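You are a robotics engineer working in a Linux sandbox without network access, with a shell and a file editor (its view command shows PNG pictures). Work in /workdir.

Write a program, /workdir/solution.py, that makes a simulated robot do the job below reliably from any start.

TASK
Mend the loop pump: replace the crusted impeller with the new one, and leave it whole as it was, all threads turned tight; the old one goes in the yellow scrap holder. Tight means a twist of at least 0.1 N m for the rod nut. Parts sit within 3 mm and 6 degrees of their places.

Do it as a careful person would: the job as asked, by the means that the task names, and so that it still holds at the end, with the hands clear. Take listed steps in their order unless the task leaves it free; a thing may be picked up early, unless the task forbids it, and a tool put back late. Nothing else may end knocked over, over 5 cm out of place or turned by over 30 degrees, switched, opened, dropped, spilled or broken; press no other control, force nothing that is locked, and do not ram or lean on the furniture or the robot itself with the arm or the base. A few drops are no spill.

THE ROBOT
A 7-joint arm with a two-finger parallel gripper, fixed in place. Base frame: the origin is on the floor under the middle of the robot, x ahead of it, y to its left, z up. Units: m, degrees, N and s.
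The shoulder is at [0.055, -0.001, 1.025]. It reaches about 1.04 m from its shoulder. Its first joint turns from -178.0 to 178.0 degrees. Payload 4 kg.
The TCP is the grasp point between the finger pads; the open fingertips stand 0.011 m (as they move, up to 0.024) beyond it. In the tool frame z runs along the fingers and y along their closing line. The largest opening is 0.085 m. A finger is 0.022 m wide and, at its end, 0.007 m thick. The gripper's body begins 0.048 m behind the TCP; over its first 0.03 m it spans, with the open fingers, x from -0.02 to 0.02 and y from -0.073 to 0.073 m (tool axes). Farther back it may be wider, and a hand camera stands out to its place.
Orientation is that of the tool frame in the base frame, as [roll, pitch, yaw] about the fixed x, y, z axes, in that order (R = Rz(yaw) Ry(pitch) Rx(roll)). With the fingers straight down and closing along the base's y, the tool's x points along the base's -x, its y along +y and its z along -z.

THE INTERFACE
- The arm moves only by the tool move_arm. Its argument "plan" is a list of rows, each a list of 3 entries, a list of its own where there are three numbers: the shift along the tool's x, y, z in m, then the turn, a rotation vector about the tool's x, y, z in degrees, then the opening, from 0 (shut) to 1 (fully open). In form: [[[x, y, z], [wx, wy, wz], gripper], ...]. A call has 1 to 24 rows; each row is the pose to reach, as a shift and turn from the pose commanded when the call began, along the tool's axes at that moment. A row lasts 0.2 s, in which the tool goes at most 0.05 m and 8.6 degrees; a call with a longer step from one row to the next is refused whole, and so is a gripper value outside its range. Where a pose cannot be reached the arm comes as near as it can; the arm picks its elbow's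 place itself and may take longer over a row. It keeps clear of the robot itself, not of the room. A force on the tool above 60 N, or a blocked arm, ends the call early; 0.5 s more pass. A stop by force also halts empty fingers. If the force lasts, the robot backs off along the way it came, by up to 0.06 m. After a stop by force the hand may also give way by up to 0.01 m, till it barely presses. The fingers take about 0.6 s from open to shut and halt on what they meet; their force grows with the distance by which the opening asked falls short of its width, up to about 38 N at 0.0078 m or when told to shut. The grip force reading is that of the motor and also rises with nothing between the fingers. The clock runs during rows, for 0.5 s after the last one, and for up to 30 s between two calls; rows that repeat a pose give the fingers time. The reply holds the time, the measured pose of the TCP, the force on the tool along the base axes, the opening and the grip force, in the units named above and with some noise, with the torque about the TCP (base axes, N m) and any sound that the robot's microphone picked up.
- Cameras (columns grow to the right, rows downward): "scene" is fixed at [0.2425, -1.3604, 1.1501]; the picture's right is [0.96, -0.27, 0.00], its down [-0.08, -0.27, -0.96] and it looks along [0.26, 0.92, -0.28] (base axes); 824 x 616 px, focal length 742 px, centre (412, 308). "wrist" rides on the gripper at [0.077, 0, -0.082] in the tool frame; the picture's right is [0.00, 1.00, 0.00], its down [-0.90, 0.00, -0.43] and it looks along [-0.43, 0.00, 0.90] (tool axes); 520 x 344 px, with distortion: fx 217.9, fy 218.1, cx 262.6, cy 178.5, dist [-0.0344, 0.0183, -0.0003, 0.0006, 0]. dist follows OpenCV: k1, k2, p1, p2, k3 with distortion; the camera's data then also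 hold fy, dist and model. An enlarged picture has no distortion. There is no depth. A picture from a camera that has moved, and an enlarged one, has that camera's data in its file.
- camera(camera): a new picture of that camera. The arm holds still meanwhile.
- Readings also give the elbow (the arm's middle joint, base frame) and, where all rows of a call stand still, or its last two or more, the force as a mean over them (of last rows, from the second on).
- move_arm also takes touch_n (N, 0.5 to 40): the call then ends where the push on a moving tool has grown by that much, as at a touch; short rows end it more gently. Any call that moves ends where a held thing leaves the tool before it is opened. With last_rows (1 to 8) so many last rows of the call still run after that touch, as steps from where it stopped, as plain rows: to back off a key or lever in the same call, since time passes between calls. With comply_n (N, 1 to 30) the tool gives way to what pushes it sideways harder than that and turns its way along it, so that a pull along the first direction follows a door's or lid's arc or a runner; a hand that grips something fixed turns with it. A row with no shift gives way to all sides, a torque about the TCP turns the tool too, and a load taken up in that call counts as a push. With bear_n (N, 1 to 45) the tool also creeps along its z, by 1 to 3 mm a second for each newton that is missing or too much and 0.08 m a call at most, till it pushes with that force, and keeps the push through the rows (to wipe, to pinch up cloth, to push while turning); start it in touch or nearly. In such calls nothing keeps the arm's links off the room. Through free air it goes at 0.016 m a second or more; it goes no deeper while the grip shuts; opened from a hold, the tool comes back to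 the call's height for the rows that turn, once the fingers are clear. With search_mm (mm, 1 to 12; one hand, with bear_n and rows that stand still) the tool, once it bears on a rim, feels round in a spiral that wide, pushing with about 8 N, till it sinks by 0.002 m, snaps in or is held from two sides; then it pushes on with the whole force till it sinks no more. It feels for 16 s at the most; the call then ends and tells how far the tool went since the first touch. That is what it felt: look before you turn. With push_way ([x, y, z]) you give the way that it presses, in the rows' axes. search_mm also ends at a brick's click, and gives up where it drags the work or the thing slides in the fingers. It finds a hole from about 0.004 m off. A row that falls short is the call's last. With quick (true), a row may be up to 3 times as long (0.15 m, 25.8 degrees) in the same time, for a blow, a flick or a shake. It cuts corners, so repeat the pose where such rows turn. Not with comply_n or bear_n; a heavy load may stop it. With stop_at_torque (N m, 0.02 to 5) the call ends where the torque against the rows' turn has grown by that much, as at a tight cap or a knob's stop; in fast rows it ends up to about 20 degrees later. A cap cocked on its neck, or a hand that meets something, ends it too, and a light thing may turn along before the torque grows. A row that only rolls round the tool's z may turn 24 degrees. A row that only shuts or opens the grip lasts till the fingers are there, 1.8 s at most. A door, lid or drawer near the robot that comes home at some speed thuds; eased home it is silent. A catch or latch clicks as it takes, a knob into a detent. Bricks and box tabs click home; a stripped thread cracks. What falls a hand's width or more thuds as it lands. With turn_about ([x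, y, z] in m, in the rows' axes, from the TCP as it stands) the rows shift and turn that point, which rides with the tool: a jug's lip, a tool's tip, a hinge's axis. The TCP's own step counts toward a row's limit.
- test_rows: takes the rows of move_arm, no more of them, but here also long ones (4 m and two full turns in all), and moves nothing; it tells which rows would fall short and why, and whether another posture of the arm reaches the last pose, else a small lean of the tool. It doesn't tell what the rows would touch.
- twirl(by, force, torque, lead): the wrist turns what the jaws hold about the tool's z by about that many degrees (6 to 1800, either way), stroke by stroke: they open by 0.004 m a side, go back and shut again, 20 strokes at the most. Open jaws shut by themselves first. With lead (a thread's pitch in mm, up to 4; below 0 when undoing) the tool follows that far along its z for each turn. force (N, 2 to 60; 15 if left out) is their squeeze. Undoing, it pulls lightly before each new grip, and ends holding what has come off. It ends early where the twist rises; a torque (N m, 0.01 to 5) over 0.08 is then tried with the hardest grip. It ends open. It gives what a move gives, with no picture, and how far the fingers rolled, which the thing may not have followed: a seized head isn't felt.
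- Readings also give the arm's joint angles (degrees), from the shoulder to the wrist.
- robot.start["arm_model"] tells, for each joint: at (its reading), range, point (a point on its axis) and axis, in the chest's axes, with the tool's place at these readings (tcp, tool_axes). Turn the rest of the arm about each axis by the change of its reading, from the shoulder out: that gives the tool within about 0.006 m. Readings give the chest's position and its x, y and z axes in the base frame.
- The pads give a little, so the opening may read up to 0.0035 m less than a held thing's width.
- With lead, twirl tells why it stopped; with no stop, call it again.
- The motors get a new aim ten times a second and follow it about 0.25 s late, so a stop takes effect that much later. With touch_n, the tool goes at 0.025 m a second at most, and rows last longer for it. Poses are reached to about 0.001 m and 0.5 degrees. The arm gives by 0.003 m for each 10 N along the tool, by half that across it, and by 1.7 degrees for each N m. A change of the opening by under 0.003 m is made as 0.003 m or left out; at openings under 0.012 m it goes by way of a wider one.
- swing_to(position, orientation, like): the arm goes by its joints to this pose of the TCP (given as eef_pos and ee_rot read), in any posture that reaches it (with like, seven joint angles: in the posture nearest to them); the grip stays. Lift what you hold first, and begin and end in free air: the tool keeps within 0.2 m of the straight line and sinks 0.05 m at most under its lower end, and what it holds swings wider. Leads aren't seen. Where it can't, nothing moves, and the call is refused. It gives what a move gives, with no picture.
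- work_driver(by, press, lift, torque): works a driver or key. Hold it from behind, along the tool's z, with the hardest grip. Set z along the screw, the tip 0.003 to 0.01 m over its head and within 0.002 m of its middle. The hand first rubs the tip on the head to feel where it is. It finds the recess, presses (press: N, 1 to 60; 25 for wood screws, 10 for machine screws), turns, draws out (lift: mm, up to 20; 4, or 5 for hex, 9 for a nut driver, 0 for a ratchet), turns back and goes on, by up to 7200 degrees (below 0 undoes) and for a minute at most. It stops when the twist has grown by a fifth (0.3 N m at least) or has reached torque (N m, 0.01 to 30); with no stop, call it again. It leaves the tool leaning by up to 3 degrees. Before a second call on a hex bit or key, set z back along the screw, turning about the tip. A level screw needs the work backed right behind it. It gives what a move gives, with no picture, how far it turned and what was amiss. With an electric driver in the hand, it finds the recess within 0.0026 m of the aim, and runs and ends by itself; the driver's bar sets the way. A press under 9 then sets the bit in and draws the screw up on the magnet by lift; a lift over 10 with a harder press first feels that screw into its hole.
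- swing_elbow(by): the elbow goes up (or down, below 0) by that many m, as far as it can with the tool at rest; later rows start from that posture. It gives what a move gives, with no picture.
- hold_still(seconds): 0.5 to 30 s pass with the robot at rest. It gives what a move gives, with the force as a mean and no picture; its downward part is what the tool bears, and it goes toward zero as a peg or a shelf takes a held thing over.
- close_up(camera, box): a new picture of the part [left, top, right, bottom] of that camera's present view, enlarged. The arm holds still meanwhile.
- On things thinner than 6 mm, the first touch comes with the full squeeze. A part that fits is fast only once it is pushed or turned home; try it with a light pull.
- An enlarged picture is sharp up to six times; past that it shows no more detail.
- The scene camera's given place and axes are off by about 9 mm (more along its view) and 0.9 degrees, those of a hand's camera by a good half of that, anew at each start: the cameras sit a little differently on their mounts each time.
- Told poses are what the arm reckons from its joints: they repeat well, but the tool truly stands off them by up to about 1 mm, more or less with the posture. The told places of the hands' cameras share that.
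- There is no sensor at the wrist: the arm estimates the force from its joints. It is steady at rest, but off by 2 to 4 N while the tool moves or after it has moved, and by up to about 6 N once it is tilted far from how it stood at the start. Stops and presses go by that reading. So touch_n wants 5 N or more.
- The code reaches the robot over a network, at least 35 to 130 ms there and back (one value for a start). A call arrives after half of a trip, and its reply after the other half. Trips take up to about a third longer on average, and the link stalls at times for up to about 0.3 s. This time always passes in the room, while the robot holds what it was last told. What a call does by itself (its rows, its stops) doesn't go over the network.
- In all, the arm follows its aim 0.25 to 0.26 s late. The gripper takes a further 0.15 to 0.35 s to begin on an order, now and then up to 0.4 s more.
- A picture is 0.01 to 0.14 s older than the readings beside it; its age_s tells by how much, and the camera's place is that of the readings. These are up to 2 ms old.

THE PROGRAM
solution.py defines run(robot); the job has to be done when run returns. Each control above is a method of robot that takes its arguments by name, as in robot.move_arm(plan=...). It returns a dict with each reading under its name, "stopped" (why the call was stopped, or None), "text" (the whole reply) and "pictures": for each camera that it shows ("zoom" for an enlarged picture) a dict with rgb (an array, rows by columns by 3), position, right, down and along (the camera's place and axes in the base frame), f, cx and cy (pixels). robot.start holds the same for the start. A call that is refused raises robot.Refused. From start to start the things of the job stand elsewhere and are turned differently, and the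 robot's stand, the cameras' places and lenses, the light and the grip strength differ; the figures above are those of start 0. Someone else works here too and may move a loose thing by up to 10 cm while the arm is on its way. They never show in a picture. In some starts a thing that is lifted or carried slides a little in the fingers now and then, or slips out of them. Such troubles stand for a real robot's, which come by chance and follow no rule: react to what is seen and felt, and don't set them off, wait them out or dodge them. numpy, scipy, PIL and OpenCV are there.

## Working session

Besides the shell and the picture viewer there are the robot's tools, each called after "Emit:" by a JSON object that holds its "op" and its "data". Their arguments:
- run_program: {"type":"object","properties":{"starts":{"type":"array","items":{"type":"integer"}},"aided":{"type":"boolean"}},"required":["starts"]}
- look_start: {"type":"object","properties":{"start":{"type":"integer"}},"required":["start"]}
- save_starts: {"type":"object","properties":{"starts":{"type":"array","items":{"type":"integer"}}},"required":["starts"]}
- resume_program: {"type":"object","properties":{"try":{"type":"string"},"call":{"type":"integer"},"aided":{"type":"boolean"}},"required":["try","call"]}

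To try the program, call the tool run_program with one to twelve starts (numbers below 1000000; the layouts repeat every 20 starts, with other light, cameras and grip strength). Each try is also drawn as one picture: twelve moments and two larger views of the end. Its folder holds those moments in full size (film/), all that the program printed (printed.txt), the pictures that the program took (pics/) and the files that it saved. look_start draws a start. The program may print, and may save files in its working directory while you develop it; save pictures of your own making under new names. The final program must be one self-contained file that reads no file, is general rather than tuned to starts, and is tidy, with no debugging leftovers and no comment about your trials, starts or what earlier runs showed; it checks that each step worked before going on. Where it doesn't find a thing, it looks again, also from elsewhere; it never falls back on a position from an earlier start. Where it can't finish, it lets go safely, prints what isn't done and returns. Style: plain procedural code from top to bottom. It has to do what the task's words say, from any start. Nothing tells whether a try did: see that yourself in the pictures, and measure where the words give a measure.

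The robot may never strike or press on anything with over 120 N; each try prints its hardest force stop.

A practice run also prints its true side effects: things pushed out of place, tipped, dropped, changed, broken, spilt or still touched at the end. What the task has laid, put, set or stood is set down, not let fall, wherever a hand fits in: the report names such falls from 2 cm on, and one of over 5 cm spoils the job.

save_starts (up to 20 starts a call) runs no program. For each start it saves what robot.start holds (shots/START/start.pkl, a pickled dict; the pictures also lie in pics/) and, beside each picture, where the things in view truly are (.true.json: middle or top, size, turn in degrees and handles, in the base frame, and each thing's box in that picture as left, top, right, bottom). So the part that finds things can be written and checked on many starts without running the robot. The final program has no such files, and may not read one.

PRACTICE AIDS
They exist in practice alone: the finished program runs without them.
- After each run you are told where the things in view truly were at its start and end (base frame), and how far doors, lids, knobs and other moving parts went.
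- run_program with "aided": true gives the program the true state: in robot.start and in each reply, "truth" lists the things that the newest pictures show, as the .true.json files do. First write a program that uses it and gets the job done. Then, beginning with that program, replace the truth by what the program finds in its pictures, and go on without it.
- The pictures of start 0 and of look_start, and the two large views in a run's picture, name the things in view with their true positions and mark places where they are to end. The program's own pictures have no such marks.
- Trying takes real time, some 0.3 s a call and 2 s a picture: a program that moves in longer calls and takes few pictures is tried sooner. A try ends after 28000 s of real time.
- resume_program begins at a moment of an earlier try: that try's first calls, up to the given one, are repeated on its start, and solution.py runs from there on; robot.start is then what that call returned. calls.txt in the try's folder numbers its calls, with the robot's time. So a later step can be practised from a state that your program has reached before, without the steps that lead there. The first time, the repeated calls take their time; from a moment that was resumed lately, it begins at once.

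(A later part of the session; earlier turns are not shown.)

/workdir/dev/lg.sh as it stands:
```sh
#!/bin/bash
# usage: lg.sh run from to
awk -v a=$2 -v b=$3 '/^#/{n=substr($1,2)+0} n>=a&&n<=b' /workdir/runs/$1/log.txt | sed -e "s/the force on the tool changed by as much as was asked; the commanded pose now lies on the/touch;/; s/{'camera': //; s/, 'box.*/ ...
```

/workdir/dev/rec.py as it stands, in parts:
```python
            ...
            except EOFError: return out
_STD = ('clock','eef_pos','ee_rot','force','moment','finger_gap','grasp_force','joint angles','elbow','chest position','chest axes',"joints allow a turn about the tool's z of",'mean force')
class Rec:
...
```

```bash
cd /workdir; dev/lg.sh 007_start7 16 34 130; echo ...; dev/lg.sh 007_start7 84 200 125 | grep -v "close_up"
```

```text
#16 t24.1 0.4415 -0.3073 0.9699 | 179.9 -0.1 -133.8 F -2.3 0.6 -0.7 Mz 0.2 g 0.0325 0.0 j7 -85.0  
#17 t26.4 0.4423 -0.3074 0.9257 | 179.9 -0.1 -133.8 F -3.2 -1.6 2.0 Mz 0.27 g 0.0325 0.1 j7 -83.9 {'touch_n': 8} 
#18 t27.6 0.4414 -0.3082 0.9257 | 179.9 -0.1 -133.8 F -2.0 -1.4 1.0 Mz 0.21 g 0.0201 33.2 j7 -83.8  
#19 t35.2 0.4422 -0.3072 0.9264 | -179.7 0.1 -134.1 F -2.2 -0.2 0.4 Mz 0.0 g 0.0192 32.8 j7 -55.0  
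    [0.8, 48.1, 74.9, 90.1, -47.4, 78.6, -55.0]
#20 t42.5 0.4424 -0.3077 0.9268 | -180.0 -0.1 -134.0 F 0.5 -2.2 0.5 Mz 0.08 g 0.0201 32.5 j7 -56.3  
#21 t49.8 0.4424 -0.3081 0.9278 | 180.0 -0.2 -133.8 F -1.3 -2.5 0.2 Mz 0.26 g 0.0192 32.9 j7 -57.2  
#22 t57.0 0.4424 -0.3082 0.928 | -179.7 0.2 -133.8 F -0.8 1.3 0.9 Mz 0.17 g 0.0201 33.0 j7 -57.8  
#23 t64.3 0.4427 -0.3082 0.9286 | -179.7 0.1 -133.8 F -0.7 -1.8 -2.2 Mz 0.18 g 0.0192 32.5 j7 -58.9  
#24 t72.0 0.4427 -0.3086 0.9289 | -179.9 0.2 -134.0 F -0.4 -1.8 0.3 Mz 0.3 g 0.0201 32.5 j7 -60.1  
#25 t79.5 0.443 -0.3082 0.929 | -179.7 0.2 -133.6 F 0.3 -1.6 0.5 Mz 0.24 g 0.0192 32.6 j7 -60.7  
#26 t86.6 0.4433 -0.3083 0.9295 | -180.0 0.0 -133.9 F -0.3 -3.1 -0.7 Mz 0.34 g 0.0201 32.9 j7 -62.4  
#27 t93.9 0.4431 -0.3086 0.9294 | -179.8 0.0 -133.9 F 1.0 -3.4 -0.9 Mz 0.28 g 0.0192 33.2 j7 -63.0  
#28 t101.3 0.4427 -0.3092 0.9302 | -179.8 0.2 -134.0 F 0.4 -2.8 -0.7 Mz 0.1 g 0.0201 32.8 j7 -62.7  
    [-3.9, 41.1, 61.6, 89.1, -37.7, 72.4, -62.7]
#29 twirl t113.8 0.4435 -0.3094 0.9354 | 179.9 0.1 166.0 F -3.8 -0.9 0.5 Mz 0.15 g 0.0201 32.9 j7 172.3 {'by': -720, 'lead': -0.8,
#30 t114.5 0.4415 -0.3078 0.9557 | 179.8 0.1 166.0 F -2.0 0.7 -0.2 Mz 0.07 g 0.0201 33.1 j7 171.2  
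#31 t119.1 0.4418 -0.3077 0.9555 | 179.6 -0.2 8.7 F -2.5 0.3 -0.6 Mz 0.06 g 0.0201 33.1 j7 35.3  
#32 t120.9 0.4416 -0.3081 0.9549 | 180.0 0.2 -38.7 F -2.1 -0.1 0.1 Mz 0.11 g 0.0201 33.5 j7 -6.5  
#33 close_up 'wrist'
      T loop pump [0.415, -0.277, 0.823] yaw -137.0 tilt 0 [0.74, 0.906]
      T pump cover [0.416, -0.28, 0.811] yaw -137.0 tilt 0 [0.795, 0.828]
      T reservoir tube [0.416, -0.28, 0.856] yaw -137.0 tilt 0 [0.821, 0.891]
      T reservoir top [0.423, -0.287, 0.897] yaw -137.0 tilt 0 [0.885, 0.91]
      T rod nut [0.442, -0.308, 0.936] yaw -178.0 tilt 0 [0.928, 0.945]
      T rod nut [0.428, -0.241, 0.907] yaw -137.0 tilt 0 [0.899, 0.915]
      T rod nut [0.377, -0.288, 0.907] yaw -137.0 tilt 0 [0.899, 0.915]
#34 t122.3 0.3241 -0.3785 0.9557 | -179.8 0.1 -39.1 F -2.8 0.4 1.7 Mz 0.2 g 0.0 26.3 j7 9.8  ['heard: thud', 'stopped in row 5: th
...
#84 t328.6 0.4052 -0.4022 0.7746 | -179.8 0.1 -42.3 F -0.6 0.3 1.7 Mz -0.17 g 0.0 24.2 j7 30.9  
#85 t330.9 0.4049 -0.4025 0.7627 | -179.8 0.0 -42.3 F -2.6 -0.5 1.1 Mz 0.01 g 0.0 24.5 j7 31.3 {'touch_n': 5} ["stopped in ro
#86 t332.1 0.4048 -0.4025 0.7626 | -179.8 0.0 -42.3 F -3.6 -2.0 1.3 Mz -0.07 g 0.032 0.1 j7 31.3  
#87 t333.0 0.4051 -0.4028 0.8105 | 179.7 -0.2 -41.7 F -2.9 -0.1 -0.7 Mz 0.03 g 0.032 0.1 j7 29.3  
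#89 t334.7 0.4054 -0.403 0.9701 | 179.8 0.1 -42.3 F -2.3 -1.1 0.2 Mz 0.02 g 0.032 0.1 j7 22.5  
#90 t336.0 0.405 -0.4033 0.9696 | -179.8 0.1 -42.3 F -1.6 -0.2 -0.5 Mz -0.05 g 0.0852 0.0 j7 22.8  
#91 t338.0 0.3901 -0.2835 0.965 | -179.8 -0.1 12.0 F -1.2 -0.1 0.7 Mz 0.31 g 0.0852 0.1 j7 62.2  
#93 t339.1 0.3312 -0.2965 0.9639 | 179.8 -15.1 11.6 F -1.8 -0.3 0.6 Mz -0.06 g 0.0852 0.1 j7 84.8  
#97 t340.5 0.4014 -0.2781 0.9801 | -179.7 0.0 11.6 F -2.1 0.8 -0.1 Mz 0.09 g 0.0852 0.1 j7 56.7  
#98 t341.9 0.4007 -0.2784 0.9603 | -179.8 0.0 12.1 F -2.3 0.3 0.5 Mz 0.15 g 0.0325 0.1 j7 57.4  
#99 t344.2 0.4009 -0.2781 0.9245 | -179.8 0.0 12.1 F -1.9 -1.1 -0.8 Mz 0.14 g 0.0325 0.0 j7 58.1 {'touch_n': 6} 
#102 t345.6 0.4009 -0.2782 0.9249 | -179.8 0.0 12.1 F -2.1 -1.8 -0.5 Mz 0.15 g 0.0177 32.9 j7 58.2  
#103 t347.1 0.3992 -0.2785 0.9348 | -180.0 0.0 11.9 F -5.0 -2.2 -2.6 Mz -0.05 g 0.0177 33.0 j7 57.7 {'touch_n': 8} ["stopped 
      T pump cover [0.4, -0.278, 0.811] yaw -161.0 tilt 0 [0.795, 0.828]
      T reservoir top [0.402, -0.287, 0.908] yaw -158.0 tilt 12 [0.885, 0.931]
#106 t350.0 0.2977 -0.4927 0.9583 | -179.8 -0.1 11.9 F -2.3 -0.2 -17.4 Mz 0.08 g 0.0177 33.0 j7 83.3  
#107 t351.3 0.3128 -0.5095 0.9413 | 175.0 -1.5 12.8 F -3.1 1.6 -1.2 Mz 0.11 g 0.0172 32.4 j7 83.6  ['stops so far: 1, the har
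#108 t352.5 0.3127 -0.5079 0.9419 | 175.3 -1.6 12.8 F -4.8 -0.6 -7.2 Mz 0.21 g 0.0172 33.2 j7 83.6 {'touch_n': 5} ['stops so 
#109 t355.7 0.3123 -0.5069 0.941 | 175.0 -1.9 12.9 F -1.7 0.3 -0.7 Mz 0.18 g 0.0848 0.1 j7 83.8  ['stops so far: 1, the harde
#110 t357.0 0.3062 -0.4998 0.898 | -179.5 -0.4 12.5 F -2.3 -0.9 3.4 Mz 0.22 g 0.086 1.0 j7 83.4  ['stops so far: 2, the harde
      T loop pump [0.297, -0.485, 0.831] yaw -127.0 tilt 9 [0.739, 0.922]
      T pump cover [0.299, -0.486, 0.819] yaw -128.0 tilt 9 [0.798, 0.84]
      T reservoir tube [0.302, -0.48, 0.863] yaw -124.0 tilt 9 [0.824, 0.902]
      T reservoir top [0.315, -0.497, 0.916] yaw -146.0 tilt 11 [0.895, 0.938]
      T rod nut [0.249, -0.515, 0.749] yaw -30.0 tilt 8 [0.739, 0.758]
      T rod nut [0.271, -0.491, 0.922] yaw 72.0 tilt 9 [0.912, 0.932]
      T fan nut [0.354, -0.87, 0.752] yaw 90.0 tilt 0 [0.744, 0.76]
      T fan nut [0.396, -0.87, 0.752] yaw 90.0 tilt 0 [0.744, 0.76]
      T fan nut [0.438, -0.87, 0.752] yaw 90.0 tilt 0 [0.744, 0.76]
      T fan hub [0.502, -0.87, 0.754] yaw -90.0 tilt 0 [0.744, 0.764]
#112 t358.2 0.294 -0.4915 0.9789 | 179.2 -0.5 12.0 F -1.8 -0.7 -1.3 Mz 0.09 g 0.0848 0.1 j7 82.6  ['stops so far: 2, the hard
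#113 t359.0 0.2941 -0.4916 0.9785 | 179.3 -0.5 12.0 F -1.7 -0.7 -1.0 Mz 0.09 g 0.0848 0.1 j7 82.6  ['stops so far: 2, the har
#114 t360.9 0.376 -0.283 0.964 | 179.6 0.4 11.9 F -0.7 1.2 -1.4 Mz -0.01 g 0.0848 0.2 j7 57.1  ['stops so far: 2, the hardest
      T reservoir tube [0.302, -0.481, 0.864] yaw -124.0 tilt 8 [0.825, 0.902]
      T reservoir top [0.315, -0.488, 0.912] yaw -137.0 tilt 16 [0.884, 0.94]
      T rod nut [0.249, -0.515, 0.749] yaw -30.0 tilt 9 [0.739, 0.758]
#116 t362.1 0.3167 -0.2955 0.9638 | -179.6 -15.1 12.1 F -2.2 -1.2 0.4 Mz 0.04 g 0.0848 0.0 j7 83.1  ['stops so far: 2, the ha
#120 t364.3 0.2987 -0.4881 0.9797 | -180.0 0.0 12.1 F -2.6 -1.2 -0.9 Mz 0.12 g 0.0848 0.1 j7 79.1  ['stops so far: 2, the har
#121 t365.5 0.2988 -0.4872 0.96 | -180.0 0.0 12.0 F -1.6 -1.9 0.1 Mz 0.19 g 0.07 0.2 j7 79.1  ['stops so far: 2, the hardest 
#122 t369.1 0.2991 -0.4874 0.9087 | -180.0 0.0 12.0 F -1.5 0.0 0.9 Mz 0.06 g 0.07 0.0 j7 79.4 {'touch_n': 6} ['stops so far: 
      T pump cover [0.299, -0.487, 0.819] yaw -128.0 tilt 9 [0.798, 0.84]
      T reservoir tube [0.302, -0.482, 0.863] yaw -125.0 tilt 8 [0.824, 0.902]
      T reservoir top [0.315, -0.489, 0.912] yaw -137.0 tilt 17 [0.883, 0.941]
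#125 t371.2 0.2994 -0.4875 0.9098 | -179.9 0.0 12.0 F -3.4 0.5 0.7 Mz 0.12 g 0.0568 33.1 j7 79.3  ['stops so far: 2, the hard
#126 t372.5 0.2986 -0.487 0.9159 | -179.7 0.1 11.9 F -3.4 2.0 -0.4 Mz 0.07 g 0.0568 32.9 j7 79.2 {'touch_n': 8} ['stops so fa
      T loop pump [0.297, -0.486, 0.831] yaw -127.0 tilt 8 [0.739, 0.922]
      T pump cover [0.299, -0.49, 0.819] yaw -128.0 tilt 8 [0.799, 0.84]
      T reservoir tube [0.304, -0.485, 0.863] yaw -123.0 tilt 8 [0.824, 0.902]
      T reservoir top [0.315, -0.491, 0.918] yaw -136.0 tilt 14 [0.897, 0.939]
      T rod nut [0.271, -0.493, 0.922] yaw 72.0 tilt 8 [0.913, 0.932]
#129 t374.9 0.3962 -0.4933 0.992 | -179.8 0.2 11.9 F -1.4 0.7 -17.0 Mz -0.04 g 0.0568 32.4 j7 70.1  ['stops so far: 2, the ha
#130 t377.9 0.4047 -0.5121 0.8773 | 178.3 -2.4 12.5 F -0.9 -2.5 -3.8 Mz 0.14 g 0.06 15.6 j7 72.4  ['stops so far: 3, the hard
#131 t379.3 0.4043 -0.5133 0.8799 | 178.2 -2.2 12.4 F -2.0 -3.1 -8.9 Mz 0.16 g 0.0597 14.5 j7 72.3 {'touch_n': 5} ['stops so 
#132 t381.3 0.4062 -0.5165 0.887 | 177.7 -2.5 12.4 F -0.8 -5.2 2.5 Mz 0.08 g 0.0848 0.1 j7 72.2  ['stops so far: 3, the harde
#133 t382.0 0.399 -0.4962 0.8876 | 179.5 0.0 11.9 F 0.7 -7.6 3.0 Mz 0.06 g 0.0848 0.0 j7 70.2  ['stops so far: 3, the hardest
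      T loop pump [0.393, -0.487, 0.83] yaw -79.0 tilt 7 [0.739, 0.92]
      T pump cover [0.396, -0.486, 0.819] yaw -78.0 tilt 9 [0.798, 0.84]
      T reservoir tube [0.394, -0.478, 0.862] yaw -73.0 tilt 9 [0.823, 0.902]
      T reservoir top [0.423, -0.498, 0.918] yaw -117.0 tilt 10 [0.895, 0.94]
      T rod nut [0.248, -0.516, 0.748] yaw -30.0 tilt 0 [0.74, 0.756]
      T rod nut [0.381, -0.513, 0.921] yaw 84.0 tilt 7 [0.911, 0.93]
#135 t384.1 0.3912 -0.4895 0.9692 | -179.4 0.6 12.2 F -2.7 -1.7 0.8 Mz 0.32 g 0.0852 0.0 j7 70.2  ['stops so far: 3, the hard
#136 t384.8 0.3912 -0.4894 0.9693 | -179.4 0.6 12.2 F -2.9 -1.7 0.4 Mz 0.31 g 0.0852 0.0 j7 70.2  ['stops so far: 3, the hard
#137 t386.9 0.2722 -0.4906 0.9606 | -179.7 -0.1 12.1 F -2.4 -1.0 0.3 Mz 0.23 g 0.0852 0.2 j7 81.4  ['stops so far: 3, the har
      T loop pump [0.395, -0.498, 0.823] yaw -79.0 tilt 0 [0.74, 0.906]
      T pump cover [0.398, -0.499, 0.811] yaw -79.0 tilt 0 [0.795, 0.828]
      T reservoir tube [0.398, -0.499, 0.856] yaw -73.0 tilt 0 [0.821, 0.891]
      T reservoir top [0.412, -0.5, 0.904] yaw -89.0 tilt 11 [0.882, 0.925]
      T rod nut [0.384, -0.535, 0.91] yaw 93.0 tilt 0 [0.902, 0.918]
#139 t388.1 0.2137 -0.504 0.9607 | 179.9 -14.8 12.2 F -3.6 0.3 -0.4 Mz 0.14 g 0.0852 0.1 j7 99.6  ['stops so far: 3, the hard
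#143 t390.1 0.3965 -0.5002 0.9772 | -179.9 0.0 11.7 F -3.3 0.6 -2.2 Mz 0.05 g 0.0852 0.0 j7 70.0  ['stops so far: 3, the hard
#144 t391.4 0.3925 -0.5 0.9582 | -179.9 -0.1 11.9 F -1.7 -0.3 0.3 Mz 0.12 g 0.068 0.1 j7 70.5  ['stops so far: 3, the hardest
#145 t393.8 0.3928 -0.5004 0.9336 | 179.5 0.0 11.7 F -2.7 1.8 1.1 Mz -0.05 g 0.068 0.1 j7 70.3 {'touch_n': 6} ['stops so far:
#148 t395.5 0.3929 -0.5014 0.937 | 179.7 -0.2 12.0 F -1.6 -1.9 6.4 Mz 0.13 g 0.0 26.2 j7 70.7  ['stops so far: 3, the hardest
#149 t396.9 0.3925 -0.5006 0.9537 | -179.1 -0.2 12.5 F -1.6 0.2 -0.1 Mz 0.0 g 0.0 26.4 j7 71.3 {'touch_n': 8} ['stops so far:
      T pump cover [0.399, -0.499, 0.811] yaw -79.0 tilt 0 [0.795, 0.828]
      T reservoir tube [0.399, -0.499, 0.856] yaw -74.0 tilt 0 [0.821, 0.891]
      T reservoir top [0.412, -0.499, 0.903] yaw -89.0 tilt 10 [0.882, 0.924]
      T rod nut [0.384, -0.535, 0.91] yaw 99.0 tilt 0 [0.902, 0.918]
#152 t399.2 0.4946 -0.4942 0.955 | 179.8 0.2 11.8 F -2.2 0.1 1.4 Mz 0.17 g 0.0 26.9 j7 62.0  ['stops so far: 3, the hardest a
#153 t400.8 0.4955 -0.4962 0.8119 | 179.1 1.1 11.7 F -2.8 2.2 21.5 Mz 0.23 g 0.0 26.6 j7 61.7  ['stops so far: 3, the hardest
#154 t402.1 0.4956 -0.497 0.8117 | 179.0 1.8 11.5 F -3.1 0.8 2.6 Mz 0.28 g 0.0 26.2 j7 61.1 {'touch_n': 5} ['stops so far: 3,
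#155 t403.6 0.4954 -0.4969 0.8117 | 179.0 1.8 11.3 F -2.3 0.5 3.3 Mz 0.3 g 0.0852 0.0 j7 61.0  ['stops so far: 3, the hardest
#156 t405.1 0.4946 -0.4927 0.8437 | 179.9 0.0 11.8 F -2.2 0.7 -0.1 Mz 0.18 g 0.0852 0.0 j7 62.4  ['stops so far: 3, the harde
      T pump cover [0.399, -0.498, 0.812] yaw -79.0 tilt 0 [0.795, 0.828]
      T reservoir tube [0.401, -0.499, 0.857] yaw -74.0 tilt 2 [0.821, 0.894]
      T reservoir top [0.413, -0.499, 0.898] yaw -89.0 tilt 2 [0.884, 0.913]
#158 t406.6 0.4941 -0.4934 0.98 | -179.9 -0.5 12.3 F -2.3 -0.6 -1.7 Mz 0.23 g 0.0852 0.1 j7 62.4  ['stops so far: 3, the hard
#159 t407.3 0.4941 -0.4934 0.9799 | -179.8 -0.5 12.3 F -2.6 0.1 -0.6 Mz 0.24 g 0.0852 0.0 j7 62.3  ['stops so far: 3, the har
#160 t408.7 0.3726 -0.5055 0.9656 | -179.9 -0.5 12.4 F -1.6 -0.1 0.5 Mz 0.2 g 0.0852 0.1 j7 72.5  ['stops so far: 3, the hard
#162 t409.9 0.3126 -0.5187 0.964 | 179.7 -14.9 12.0 F -1.2 -1.2 1.1 Mz 0.02 g 0.0852 0.1 j7 87.5  ['stops so far: 3, the hard
#166 t412.1 0.3964 -0.5015 0.981 | 179.9 0.0 12.0 F -2.4 -1.2 1.4 Mz 0.13 g 0.0852 0.1 j7 69.5  ['stops so far: 3, the hardes
#167 t413.4 0.3925 -0.5012 0.9604 | -179.8 0.2 11.9 F -1.5 -1.4 0.1 Mz 0.27 g 0.0264 0.1 j7 69.7  ['stops so far: 3, the hard
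#168 t416.4 0.3927 -0.5012 0.9228 | -179.8 0.2 11.9 F -3.0 1.0 1.8 Mz 0.32 g 0.0264 0.2 j7 69.8 {'touch_n': 6} ['stops so far
      T pump cover [0.399, -0.498, 0.812] yaw -79.0 tilt 2 [0.795, 0.83]
#171 t417.7 0.3933 -0.502 0.9233 | -180.0 0.1 11.9 F -1.0 -2.1 1.3 Mz 0.29 g 0.0177 32.7 j7 69.7  ['stops so far: 3, the hard
#172 t419.1 0.3916 -0.5028 0.9305 | 179.9 0.1 11.9 F -4.4 -2.7 -1.9 Mz 0.25 g 0.0177 33.1 j7 69.8 {'touch_n': 8} ['stops so f
      T pump cover [0.399, -0.498, 0.811] yaw -79.0 tilt 0 [0.795, 0.828]
      T reservoir tube [0.4, -0.498, 0.856] yaw -74.0 tilt 0 [0.821, 0.891]
      T reservoir top [0.413, -0.5, 0.907] yaw -89.0 tilt 10 [0.886, 0.928]
      T rod nut [0.384, -0.535, 0.91] yaw 98.0 tilt 0 [0.902, 0.918]
#175 t422.9 0.5858 -0.0764 0.9617 | 179.9 -0.3 12.2 F -3.0 -1.6 -0.4 Mz 0.19 g 0.0 27.0 j7 20.5  ['stops so far: 3, the harde
#176 t425.2 0.5864 -0.0803 0.7991 | 180.0 -0.1 12.2 F -1.8 -0.5 0.0 Mz 0.13 g 0.0 26.5 j7 20.8  ['stops so far: 3, the hardes
#177 t428.9 0.5847 -0.0795 0.7685 | 180.0 0.0 11.7 F -2.9 0.9 0.7 Mz 0.06 g 0.0 26.5 j7 20.3 {'touch_n': 5} ['stops so far: 3
#178 t430.1 0.5844 -0.0791 0.7695 | -180.0 0.0 11.8 F -1.7 0.0 0.5 Mz 0.0 g 0.0299 0.1 j7 20.3  ['stops so far: 3, the hardes
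#179 t432.0 0.5844 -0.0802 0.8482 | 180.0 0.0 11.7 F -3.3 0.0 -0.2 Mz 0.13 g 0.0299 0.1 j7 20.3  ['stops so far: 3, the harde
      T loop pump [0.566, -0.194, 0.823] yaw -90.0 tilt 0 [0.74, 0.906]
      T pump cover [0.568, -0.193, 0.812] yaw -100.0 tilt 1 [0.795, 0.829]
      T reservoir tube [0.566, -0.192, 0.857] yaw -92.0 tilt 3 [0.821, 0.894]
      T reservoir top [0.573, -0.19, 0.899] yaw -81.0 tilt 3 [0.884, 0.914]
      T rod nut [0.549, -0.228, 0.91] yaw 83.0 tilt 0 [0.902, 0.918]
#181 t433.6 0.5843 -0.0789 0.9797 | 180.0 -0.1 12.2 F -1.5 -0.8 0.1 Mz 0.15 g 0.0299 0.1 j7 20.6  ['stops so far: 3, the hard
#182 t435.2 0.5842 -0.0791 0.9798 | 180.0 -0.1 12.2 F -1.4 -0.8 1.0 Mz 0.14 g 0.0852 0.1 j7 20.7  ['stops so far: 3, the hard
#183 t438.5 0.3716 -0.505 0.9654 | -179.7 -0.2 12.3 F -3.4 -0.6 0.3 Mz 0.23 g 0.0852 0.0 j7 72.3  ['stops so far: 3, the hard
#185 t439.7 0.3122 -0.5182 0.9639 | 179.8 -15.0 12.0 F -1.4 -1.6 1.8 Mz 0.21 g 0.0852 0.1 j7 87.5  ['stops so far: 3, the har
#189 t443.0 0.5683 -0.1964 0.9793 | 179.6 0.3 11.7 F -3.9 -0.3 -0.7 Mz 0.1 g 0.0852 0.1 j7 32.3  ['stops so far: 3, the harde
#190 t446.9 0.4098 -0.5168 0.9714 | -179.9 -34.9 -56.0 F -2.5 -0.9 1.1 Mz 0.24 g 0.0852 0.0 j7 16.8  ['stops so far: 3, the h
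#191 t449.2 0.4377 -0.5604 0.8084 | 179.8 -37.8 -55.9 F -2.5 -1.4 0.7 Mz 0.43 g 0.0852 0.1 j7 23.1  ['stops so far: 3, the ha
cpu 2.3797372140000004
```

```bash
cd /workdir && sed -i "s/'mean force')/'mean force','stops so far')/" dev/rec.py; for r in 007_start1 007_start7 007_start15; do echo $r; grep -E "twirl|heard|left|slip" runs/$r/log.txt | head -8 | sed -e "s/{.*}//" | cut -c1-330; done; dev/lg.sh 007_start7 77 83 150;  dev/lg.sh 007_start15 96 200 112 | grep -v "close_up" | grep -E "touch|T (pump cover|res|crus|worn|loop)| g 0.0[0-9]* [1-3][0-9]\." | head -60
```

```text
007_start1
#29 twirl t115.5 0.4607 -0.3684 0.9352 | 180.0 -0.2 152.2 F -0.3 1.1 -1.2 Mz 0.05 g 0.0199 19.2 j7 172.6  ['fingers rolled: -290.0', 'strokes: 2', 'stopped: it has come off its thread and is still held']
#54 twirl t224.3 0.4038 -0.3243 0.9356 | 179.9 -0.1 161.3 F -0.8 0.1 -0.5 Mz -0.02 g 0.0185 20.2 j7 172.4  ['fingers rolled: -300.0', 'strokes: 2', 'stopped: it has come off its thread and is still held']
#79 twirl t324.0 0.3942 -0.3974 0.9308 | -179.9 -0.1 -144.7 F -1.2 0.0 -0.3 Mz 0.15 g 0.0 16.3 j7 -61.9  ['fingers rolled: 0.0', 'strokes: 0', 'stopped: the jaws are shut, and hold nothing']
#106 move_ t352.2 0.3944 -0.5785 0.9616 | -179.9 0.0 -67.8 F -0.8 0.0 1.0 Mz 0.16 g 0.0 16.4 j7 2.5  ['stopped in row 6: the held thing left the tool; the commanded pose is now the measured one']
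#129 move_ t375.0 0.4579 -0.5674 0.9914 | -179.7 -2.3 -68.3 F -0.9 0.6 1.6 Mz 0.1 g 0.0 14.6 j7 -11.4  ['out of reach, approached as far as the arm can: row 3 (row 3: joint 4 at its end (1 is at the shoulder); short by 0.012 m and 0.0 degrees)', 'stops so far: 1, the hardest at 96 N', 'stopped in row 3: the held thing left the t
#152 move_ t398.4 0.48 -0.5454 0.9408 | -179.8 0.4 -67.9 F -0.5 0.8 1.8 Mz 0.08 g 0.0 14.8 j7 -9.0  ['stops so far: 2, the hardest at 96 N', 'stopped in row 4: the held thing left the tool; the commanded pose is now the measured one']
#167 move_ t423.3 0.296 -0.4172 0.8595 | -179.1 -16.9 -68.1 F -0.5 -0.1 -0.5 Mz 0.04 g 0.0848 0.1 j7 60.0  ['heard: thud, thud, thud, thud', 'stops so far: 2, the hardest at 96 N']
007_start7
#29 twirl t113.8 0.4435 -0.3094 0.9354 | 179.9 0.1 166.0 F -3.8 -0.9 0.5 Mz 0.15 g 0.0201 32.9 j7 172.3  ['fingers rolled: -300.0', 'strokes: 2', 'stopped: it has come off its thread and is still held']
#34 move_ t122.3 0.3241 -0.3785 0.9557 | -179.8 0.1 -39.1 F -2.8 0.4 1.7 Mz 0.2 g 0.0 26.3 j7 9.8  ['heard: thud', 'stopped in row 5: the held thing left the tool; the commanded pose is now the measured one']
#54 twirl t223.2 0.4273 -0.2392 0.9356 | 179.8 -0.1 -178.3 F -2.0 -0.1 0.6 Mz 0.23 g 0.0184 32.7 j7 172.1  ['fingers rolled: -310.0', 'strokes: 2', 'stopped: it has come off its thread and is still held']
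#79 twirl t321.5 0.3713 -0.2952 0.9289 | -179.6 -0.2 -137.4 F -5.8 -4.1 -1.4 Mz 0.29 g 0.0 24.8 j7 -62.7  ['fingers rolled: 0.0', 'strokes: 0', 'stopped: the jaws are shut, and hold nothing']
#175 move_ t422.9 0.5858 -0.0764 0.9617 | 179.9 -0.3 12.2 F -3.0 -1.6 -0.4 Mz 0.19 g 0.0 27.0 j7 20.5  ['stops so far: 3, the hardest at 86 N', 'stopped in row 14: the held thing left the tool; the commanded pose is now the measured one']
007_start15
#29 twirl t115.1 0.476 -0.3204 0.9356 | -179.9 0.2 157.4 F 1.1 0.7 -0.7 Mz -0.07 g 0.0188 43.5 j7 172.2  ['fingers rolled: -290.0', 'strokes: 2', 'stopped: it has come off its thread and is still held']
#54 twirl t224.2 0.4215 -0.2723 0.9357 | 179.8 0.0 177.9 F -0.5 1.1 -1.4 Mz 0.03 g 0.0185 43.8 j7 172.3  ['fingers rolled: -310.0', 'strokes: 2', 'stopped: it has come off its thread and is still held']
#79 twirl t334.2 0.4094 -0.3454 0.9356 | 180.0 0.1 160.6 F -1.1 0.4 -0.5 Mz 0.02 g 0.0199 43.7 j7 172.3  ['fingers rolled: -300.0', 'strokes: 2', 'stopped: it has come off its thread and is still held']
#77 t312.6 0.3732 -0.2891 0.9306 | -179.6 0.0 -137.9 F -9.3 -1.6 1.3 Mz 0.07 g 0.0184 32.7 j7 -62.5  
#78 t319.4 0.3757 -0.2914 0.9311 | -179.5 -0.2 -137.6 F -3.5 -4.6 -0.7 Mz 0.29 g 0.0 24.5 j7 -63.7  
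    [-2.2, 32.5, 61.4, 101.7, -31.4, 64.4, -63.7]
#79 twirl t321.5 0.3713 -0.2952 0.9289 | -179.6 -0.2 -137.4 F -5.8 -4.1 -1.4 Mz 0.29 g 0.0 24.8 j7 -62.7 {'by': -720, 'lead': -0.8, 'force': 25} [roll
#80 t322.4 0.3773 -0.2827 0.9548 | -179.9 0.0 -137.1 F -1.8 0.5 0.6 Mz 0.25 g 0.0 24.4 j7 -66.0  
#81 t325.4 0.3758 -0.2865 0.9542 | -179.9 0.7 -42.3 F -2.7 -0.7 -0.5 Mz 0.08 g 0.0 23.9 j7 15.4  
#82 close_up 'wrist'
      T loop pump [0.399, -0.276, 0.823] yaw -159.0 tilt 0 [0.74, 0.906]
      T pump cover [0.4, -0.279, 0.811] yaw -161.0 tilt 0 [0.795, 0.828]
      T reservoir tube [0.4, -0.279, 0.856] yaw -159.0 tilt 0 [0.821, 0.891]
      T reservoir top [0.403, -0.288, 0.897] yaw -160.0 tilt 0 [0.885, 0.91]
      T rod nut [0.36, -0.272, 0.911] yaw 65.0 tilt 0 [0.903, 0.919]
#83 t326.8 0.4045 -0.4034 0.9542 | -179.7 0.2 -42.3 F -1.1 -0.5 0.2 Mz 0.0 g 0.0 24.1 j7 24.1  
#100 t359.6 0.4338 -0.3145 0.9247 | -179.8 0.2 -72.0 F -1.0 1.1 1.4 Mz -0.03 g 0.0316 0.0 j7 -34.6 {'touch_n': 6
#104 t362.9 0.4342 -0.3147 0.9602 | -179.8 0.2 -72.0 F -0.4 0.7 -2.1 Mz -0.05 g 0.0179 43.9 j7 -34.2 {'touch_n':
      T reservoir top [0.443, -0.316, 0.933] yaw -101.0 tilt 0 [0.92, 0.945]
      T reservoir top [0.443, -0.316, 0.932] yaw -101.0 tilt 0 [0.92, 0.945]
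#109 t370.1 0.2946 -0.5273 0.7804 | -179.9 0.2 -72.0 F -0.4 0.0 1.9 Mz -0.03 g 0.0179 43.8 j7 -8.4 {'touch_n': 5
      T reservoir top [0.303, -0.528, 0.752] yaw -101.0 tilt 0 [0.74, 0.765]
#123 t384.9 0.4333 -0.3147 0.8926 | -180.0 0.2 -72.0 F -0.4 1.0 0.8 Mz 0.14 g 0.0703 0.1 j7 -33.4 {'touch_n': 6}
#127 t391.3 0.4339 -0.3142 0.9926 | -179.9 0.0 -72.0 F 0.2 0.5 -1.9 Mz -0.19 g 0.056 44.3 j7 -33.4 {'touch_n': 8
      T reservoir tube [0.433, -0.314, 0.955] yaw -101.0 tilt 0 [0.92, 0.99]
#132 t398.4 0.3952 -0.5276 0.8126 | 179.9 -0.1 -72.0 F -0.3 1.1 2.1 Mz 0.1 g 0.056 43.7 j7 -15.5 {'touch_n': 5} 
      T reservoir tube [0.394, -0.527, 0.775] yaw -101.0 tilt 0 [0.74, 0.81]
#146 t413.2 0.4327 -0.3108 0.8808 | -179.9 0.3 -71.8 F 1.2 0.8 1.8 Mz -0.08 g 0.0683 0.0 j7 -32.1 {'touch_n': 6}
#147 t416.4 0.4328 -0.3114 0.83 | -179.9 0.3 -71.8 F 0.0 0.1 1.4 Mz -0.03 g 0.0683 0.0 j7 -31.9 {'touch_n': 6} 
#151 t423.8 0.4325 -0.3107 0.9552 | -179.9 0.2 -71.8 F 0.1 0.0 -1.2 Mz -0.01 g 0.058 43.9 j7 -32.2 {'touch_n': 8
      T pump cover [0.433, -0.314, 0.936] yaw -101.0 tilt 0 [0.92, 0.953]
      T crusted impeller [0.433, -0.314, 0.805] yaw -101.0 tilt 0 [0.795, 0.815]
#156 t431.2 0.4952 -0.5271 0.7759 | 179.9 0.0 -72.3 F 0.6 -0.8 0.1 Mz 0.02 g 0.058 43.4 j7 -20.9 {'touch_n': 5} 
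      T pump cover [0.495, -0.53, 0.756] yaw -101.0 tilt 0 [0.74, 0.773]
#170 t448.2 0.4322 -0.311 0.88 | 179.9 0.3 -72.1 F -0.7 0.5 2.0 Mz 0.0 g 0.026 0.1 j7 -29.6 {'touch_n': 6} 
#171 t451.4 0.4327 -0.311 0.8285 | 179.9 0.3 -72.1 F -1.5 -0.3 1.7 Mz 0.08 g 0.026 0.1 j7 -29.1 {'touch_n': 6} 
#175 t458.5 0.4318 -0.3109 0.9589 | -179.7 -0.1 -72.0 F 0.6 0.7 -2.6 Mz -0.06 g 0.0132 43.7 j7 -30.2 {'touch_n':
      T crusted impeller [0.433, -0.315, 0.935] yaw -98.0 tilt 0 [0.925, 0.946]
      T crusted impeller [0.433, -0.315, 0.935] yaw -97.0 tilt 0 [0.925, 0.946]
#180 t465.5 0.5848 -0.1304 0.7778 | -179.9 0.0 -72.1 F -0.5 -0.7 2.7 Mz -0.05 g 0.0132 43.8 j7 -56.6 {'touch_n':
      T crusted impeller [0.585, -0.135, 0.754] yaw -97.0 tilt 0 [0.744, 0.764]
```

```bash
cd /workdir && for r in 007_start7 007_start1 007_start15; do echo $r; dev/lg.sh $r 66 78 100 | grep "^#" | cut -d' ' -f1,3-5,10-13,16-18; dev/lg.sh $r 55 66 100 | grep "T rod nut.*0.90[67]\]" ; done; grep close_up runs/007_start15/log.txt | awk '{printf "%s%s ", $1, substr($4,2,1)}'; python3 dev/off.py 007_start15 4 440 116 118 125 128 139 141 142 149 152 163 165 166 173 176 189 190
```

```text
007_start7
#66 0.3754 -0.286 0.9693 F -4.5 -0.7 0.5 g 0.0316 0.1
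#67 0.3761 -0.2863 0.9258 F -2.5 0.1 -1.3 g 0.0316 0.1
#68 0.3771 -0.2876 0.926 F -1.5 -2.6 -0.1 g 0.0201 32.9
#69 0.3767 -0.2871 0.926 F -2.0 -3.8 0.2 g 0.0184 32.6
#70 0.3755 -0.2866 0.9267 F -3.5 -0.6 1.1 g 0.0201 33.2
#71 0.3763 -0.2864 0.9274 F -1.7 -2.3 1.8 g 0.0189 32.8
#72 0.3765 -0.2866 0.9279 F -0.2 -0.6 0.5 g 0.0201 32.6
#73 0.3762 -0.2869 0.9278 F -3.2 -1.4 0.3 g 0.0192 32.5
#74 0.3763 -0.2868 0.9285 F -0.3 0.0 2.0 g 0.0201 32.3
#75 0.3763 -0.2868 0.9286 F -0.8 -1.1 0.5 g 0.0184 33.1
#76 0.3764 -0.2868 0.9286 F -1.5 0.7 0.8 g 0.0184 33.0
#77 0.3732 -0.2891 0.9306 F -9.3 -1.6 1.3 g 0.0184 32.7
#78 0.3757 -0.2914 0.9311 F -3.5 -4.6 -0.7 g 0.0 24.5
      T rod nut [0.378, -0.287, 0.907] yaw -135.0 tilt 0 [0.899, 0.915]
007_start1
#66 0.3948 -0.3958 0.9695 F 0.4 0.5 0.2 g 0.0315 0.0
#67 0.3952 -0.3962 0.9256 F 0.3 -0.7 0.1 g 0.0315 0.1
#68 0.3954 -0.3959 0.9258 F -0.1 -0.1 0.5 g 0.0199 19.8
#69 0.3953 -0.3953 0.9265 F -0.7 1.1 1.5 g 0.0189 19.9
#70 0.3955 -0.3956 0.9272 F -2.6 1.2 1.7 g 0.0199 20.1
#71 0.3957 -0.3967 0.9277 F 0.8 -1.2 0.8 g 0.0199 20.0
#72 0.3958 -0.398 0.9284 F 1.0 -3.1 0.9 g 0.0199 19.6
#73 0.3962 -0.3976 0.9287 F 0.5 -3.9 0.4 g 0.0199 19.8
#74 0.397 -0.399 0.929 F 1.6 -3.3 0.4 g 0.0195 19.2
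#75 0.3966 -0.3988 0.9302 F 1.3 -4.8 0.4 g 0.0195 20.0
#76 0.3962 -0.3988 0.9304 F 1.6 -3.5 -0.6 g 0.0185 19.5
#77 0.3962 -0.3984 0.93 F 1.1 -3.7 -0.4 g 0.0185 20.2
#78 0.3943 -0.3973 0.9309 F -2.8 -1.3 -0.1 g 0.0 15.6
      T rod nut [0.398, -0.394, 0.907] yaw -96.0 tilt 0 [0.899, 0.915]
007_start15
#66 0.4094 -0.3412 0.9694 F -1.4 0.2 1.0 g 0.0325 0.0
#67 0.4091 -0.3422 0.9249 F 0.0 0.5 1.7 g 0.0325 0.0
#68 0.4091 -0.3422 0.9254 F 0.1 0.5 1.1 g 0.0196 43.9
#69 0.4087 -0.341 0.9261 F -2.7 2.2 0.2 g 0.0193 43.3
#70 0.409 -0.3413 0.9261 F -1.6 2.3 0.9 g 0.0199 43.5
#71 0.4094 -0.3425 0.9264 F 0.9 0.6 1.1 g 0.0188 43.8
#72 0.4094 -0.3421 0.9271 F -0.2 0.5 -0.5 g 0.0199 43.5
#73 0.4096 -0.3425 0.9273 F 2.2 -0.8 0.1 g 0.0185 44.1
#74 0.4101 -0.3422 0.9282 F 0.0 -1.4 1.3 g 0.0199 44.0
#75 0.4097 -0.3425 0.9283 F 0.1 -1.4 0.2 g 0.0185 43.8
#76 0.41 -0.3426 0.9286 F 0.2 -1.4 0.4 g 0.0199 44.3
#77 0.4101 -0.3427 0.9291 F 0.9 -0.7 -1.1 g 0.0185 43.9
#78 0.4096 -0.3429 0.9298 F 1.5 -1.1 -0.2 g 0.0199 43.5
      T rod nut [0.41, -0.341, 0.907] yaw -100.0 tilt 0 [0.899, 0.915]
#3w #5w #7w #9w #11w #13w #15w #33w #39w #58w #64w #83w #89w #93w #95w #96w #97s #101s #102w #105w #106s #112w #116w #118w #119w #120s #124s #125w #128w #129s #135w #139w #141w #142w #143s #148s #149w #152w #153s #159w #163w #165w #166w #167s #172s #173w #176w #177s #183w #187w #189w #190w #191s #195w 
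```

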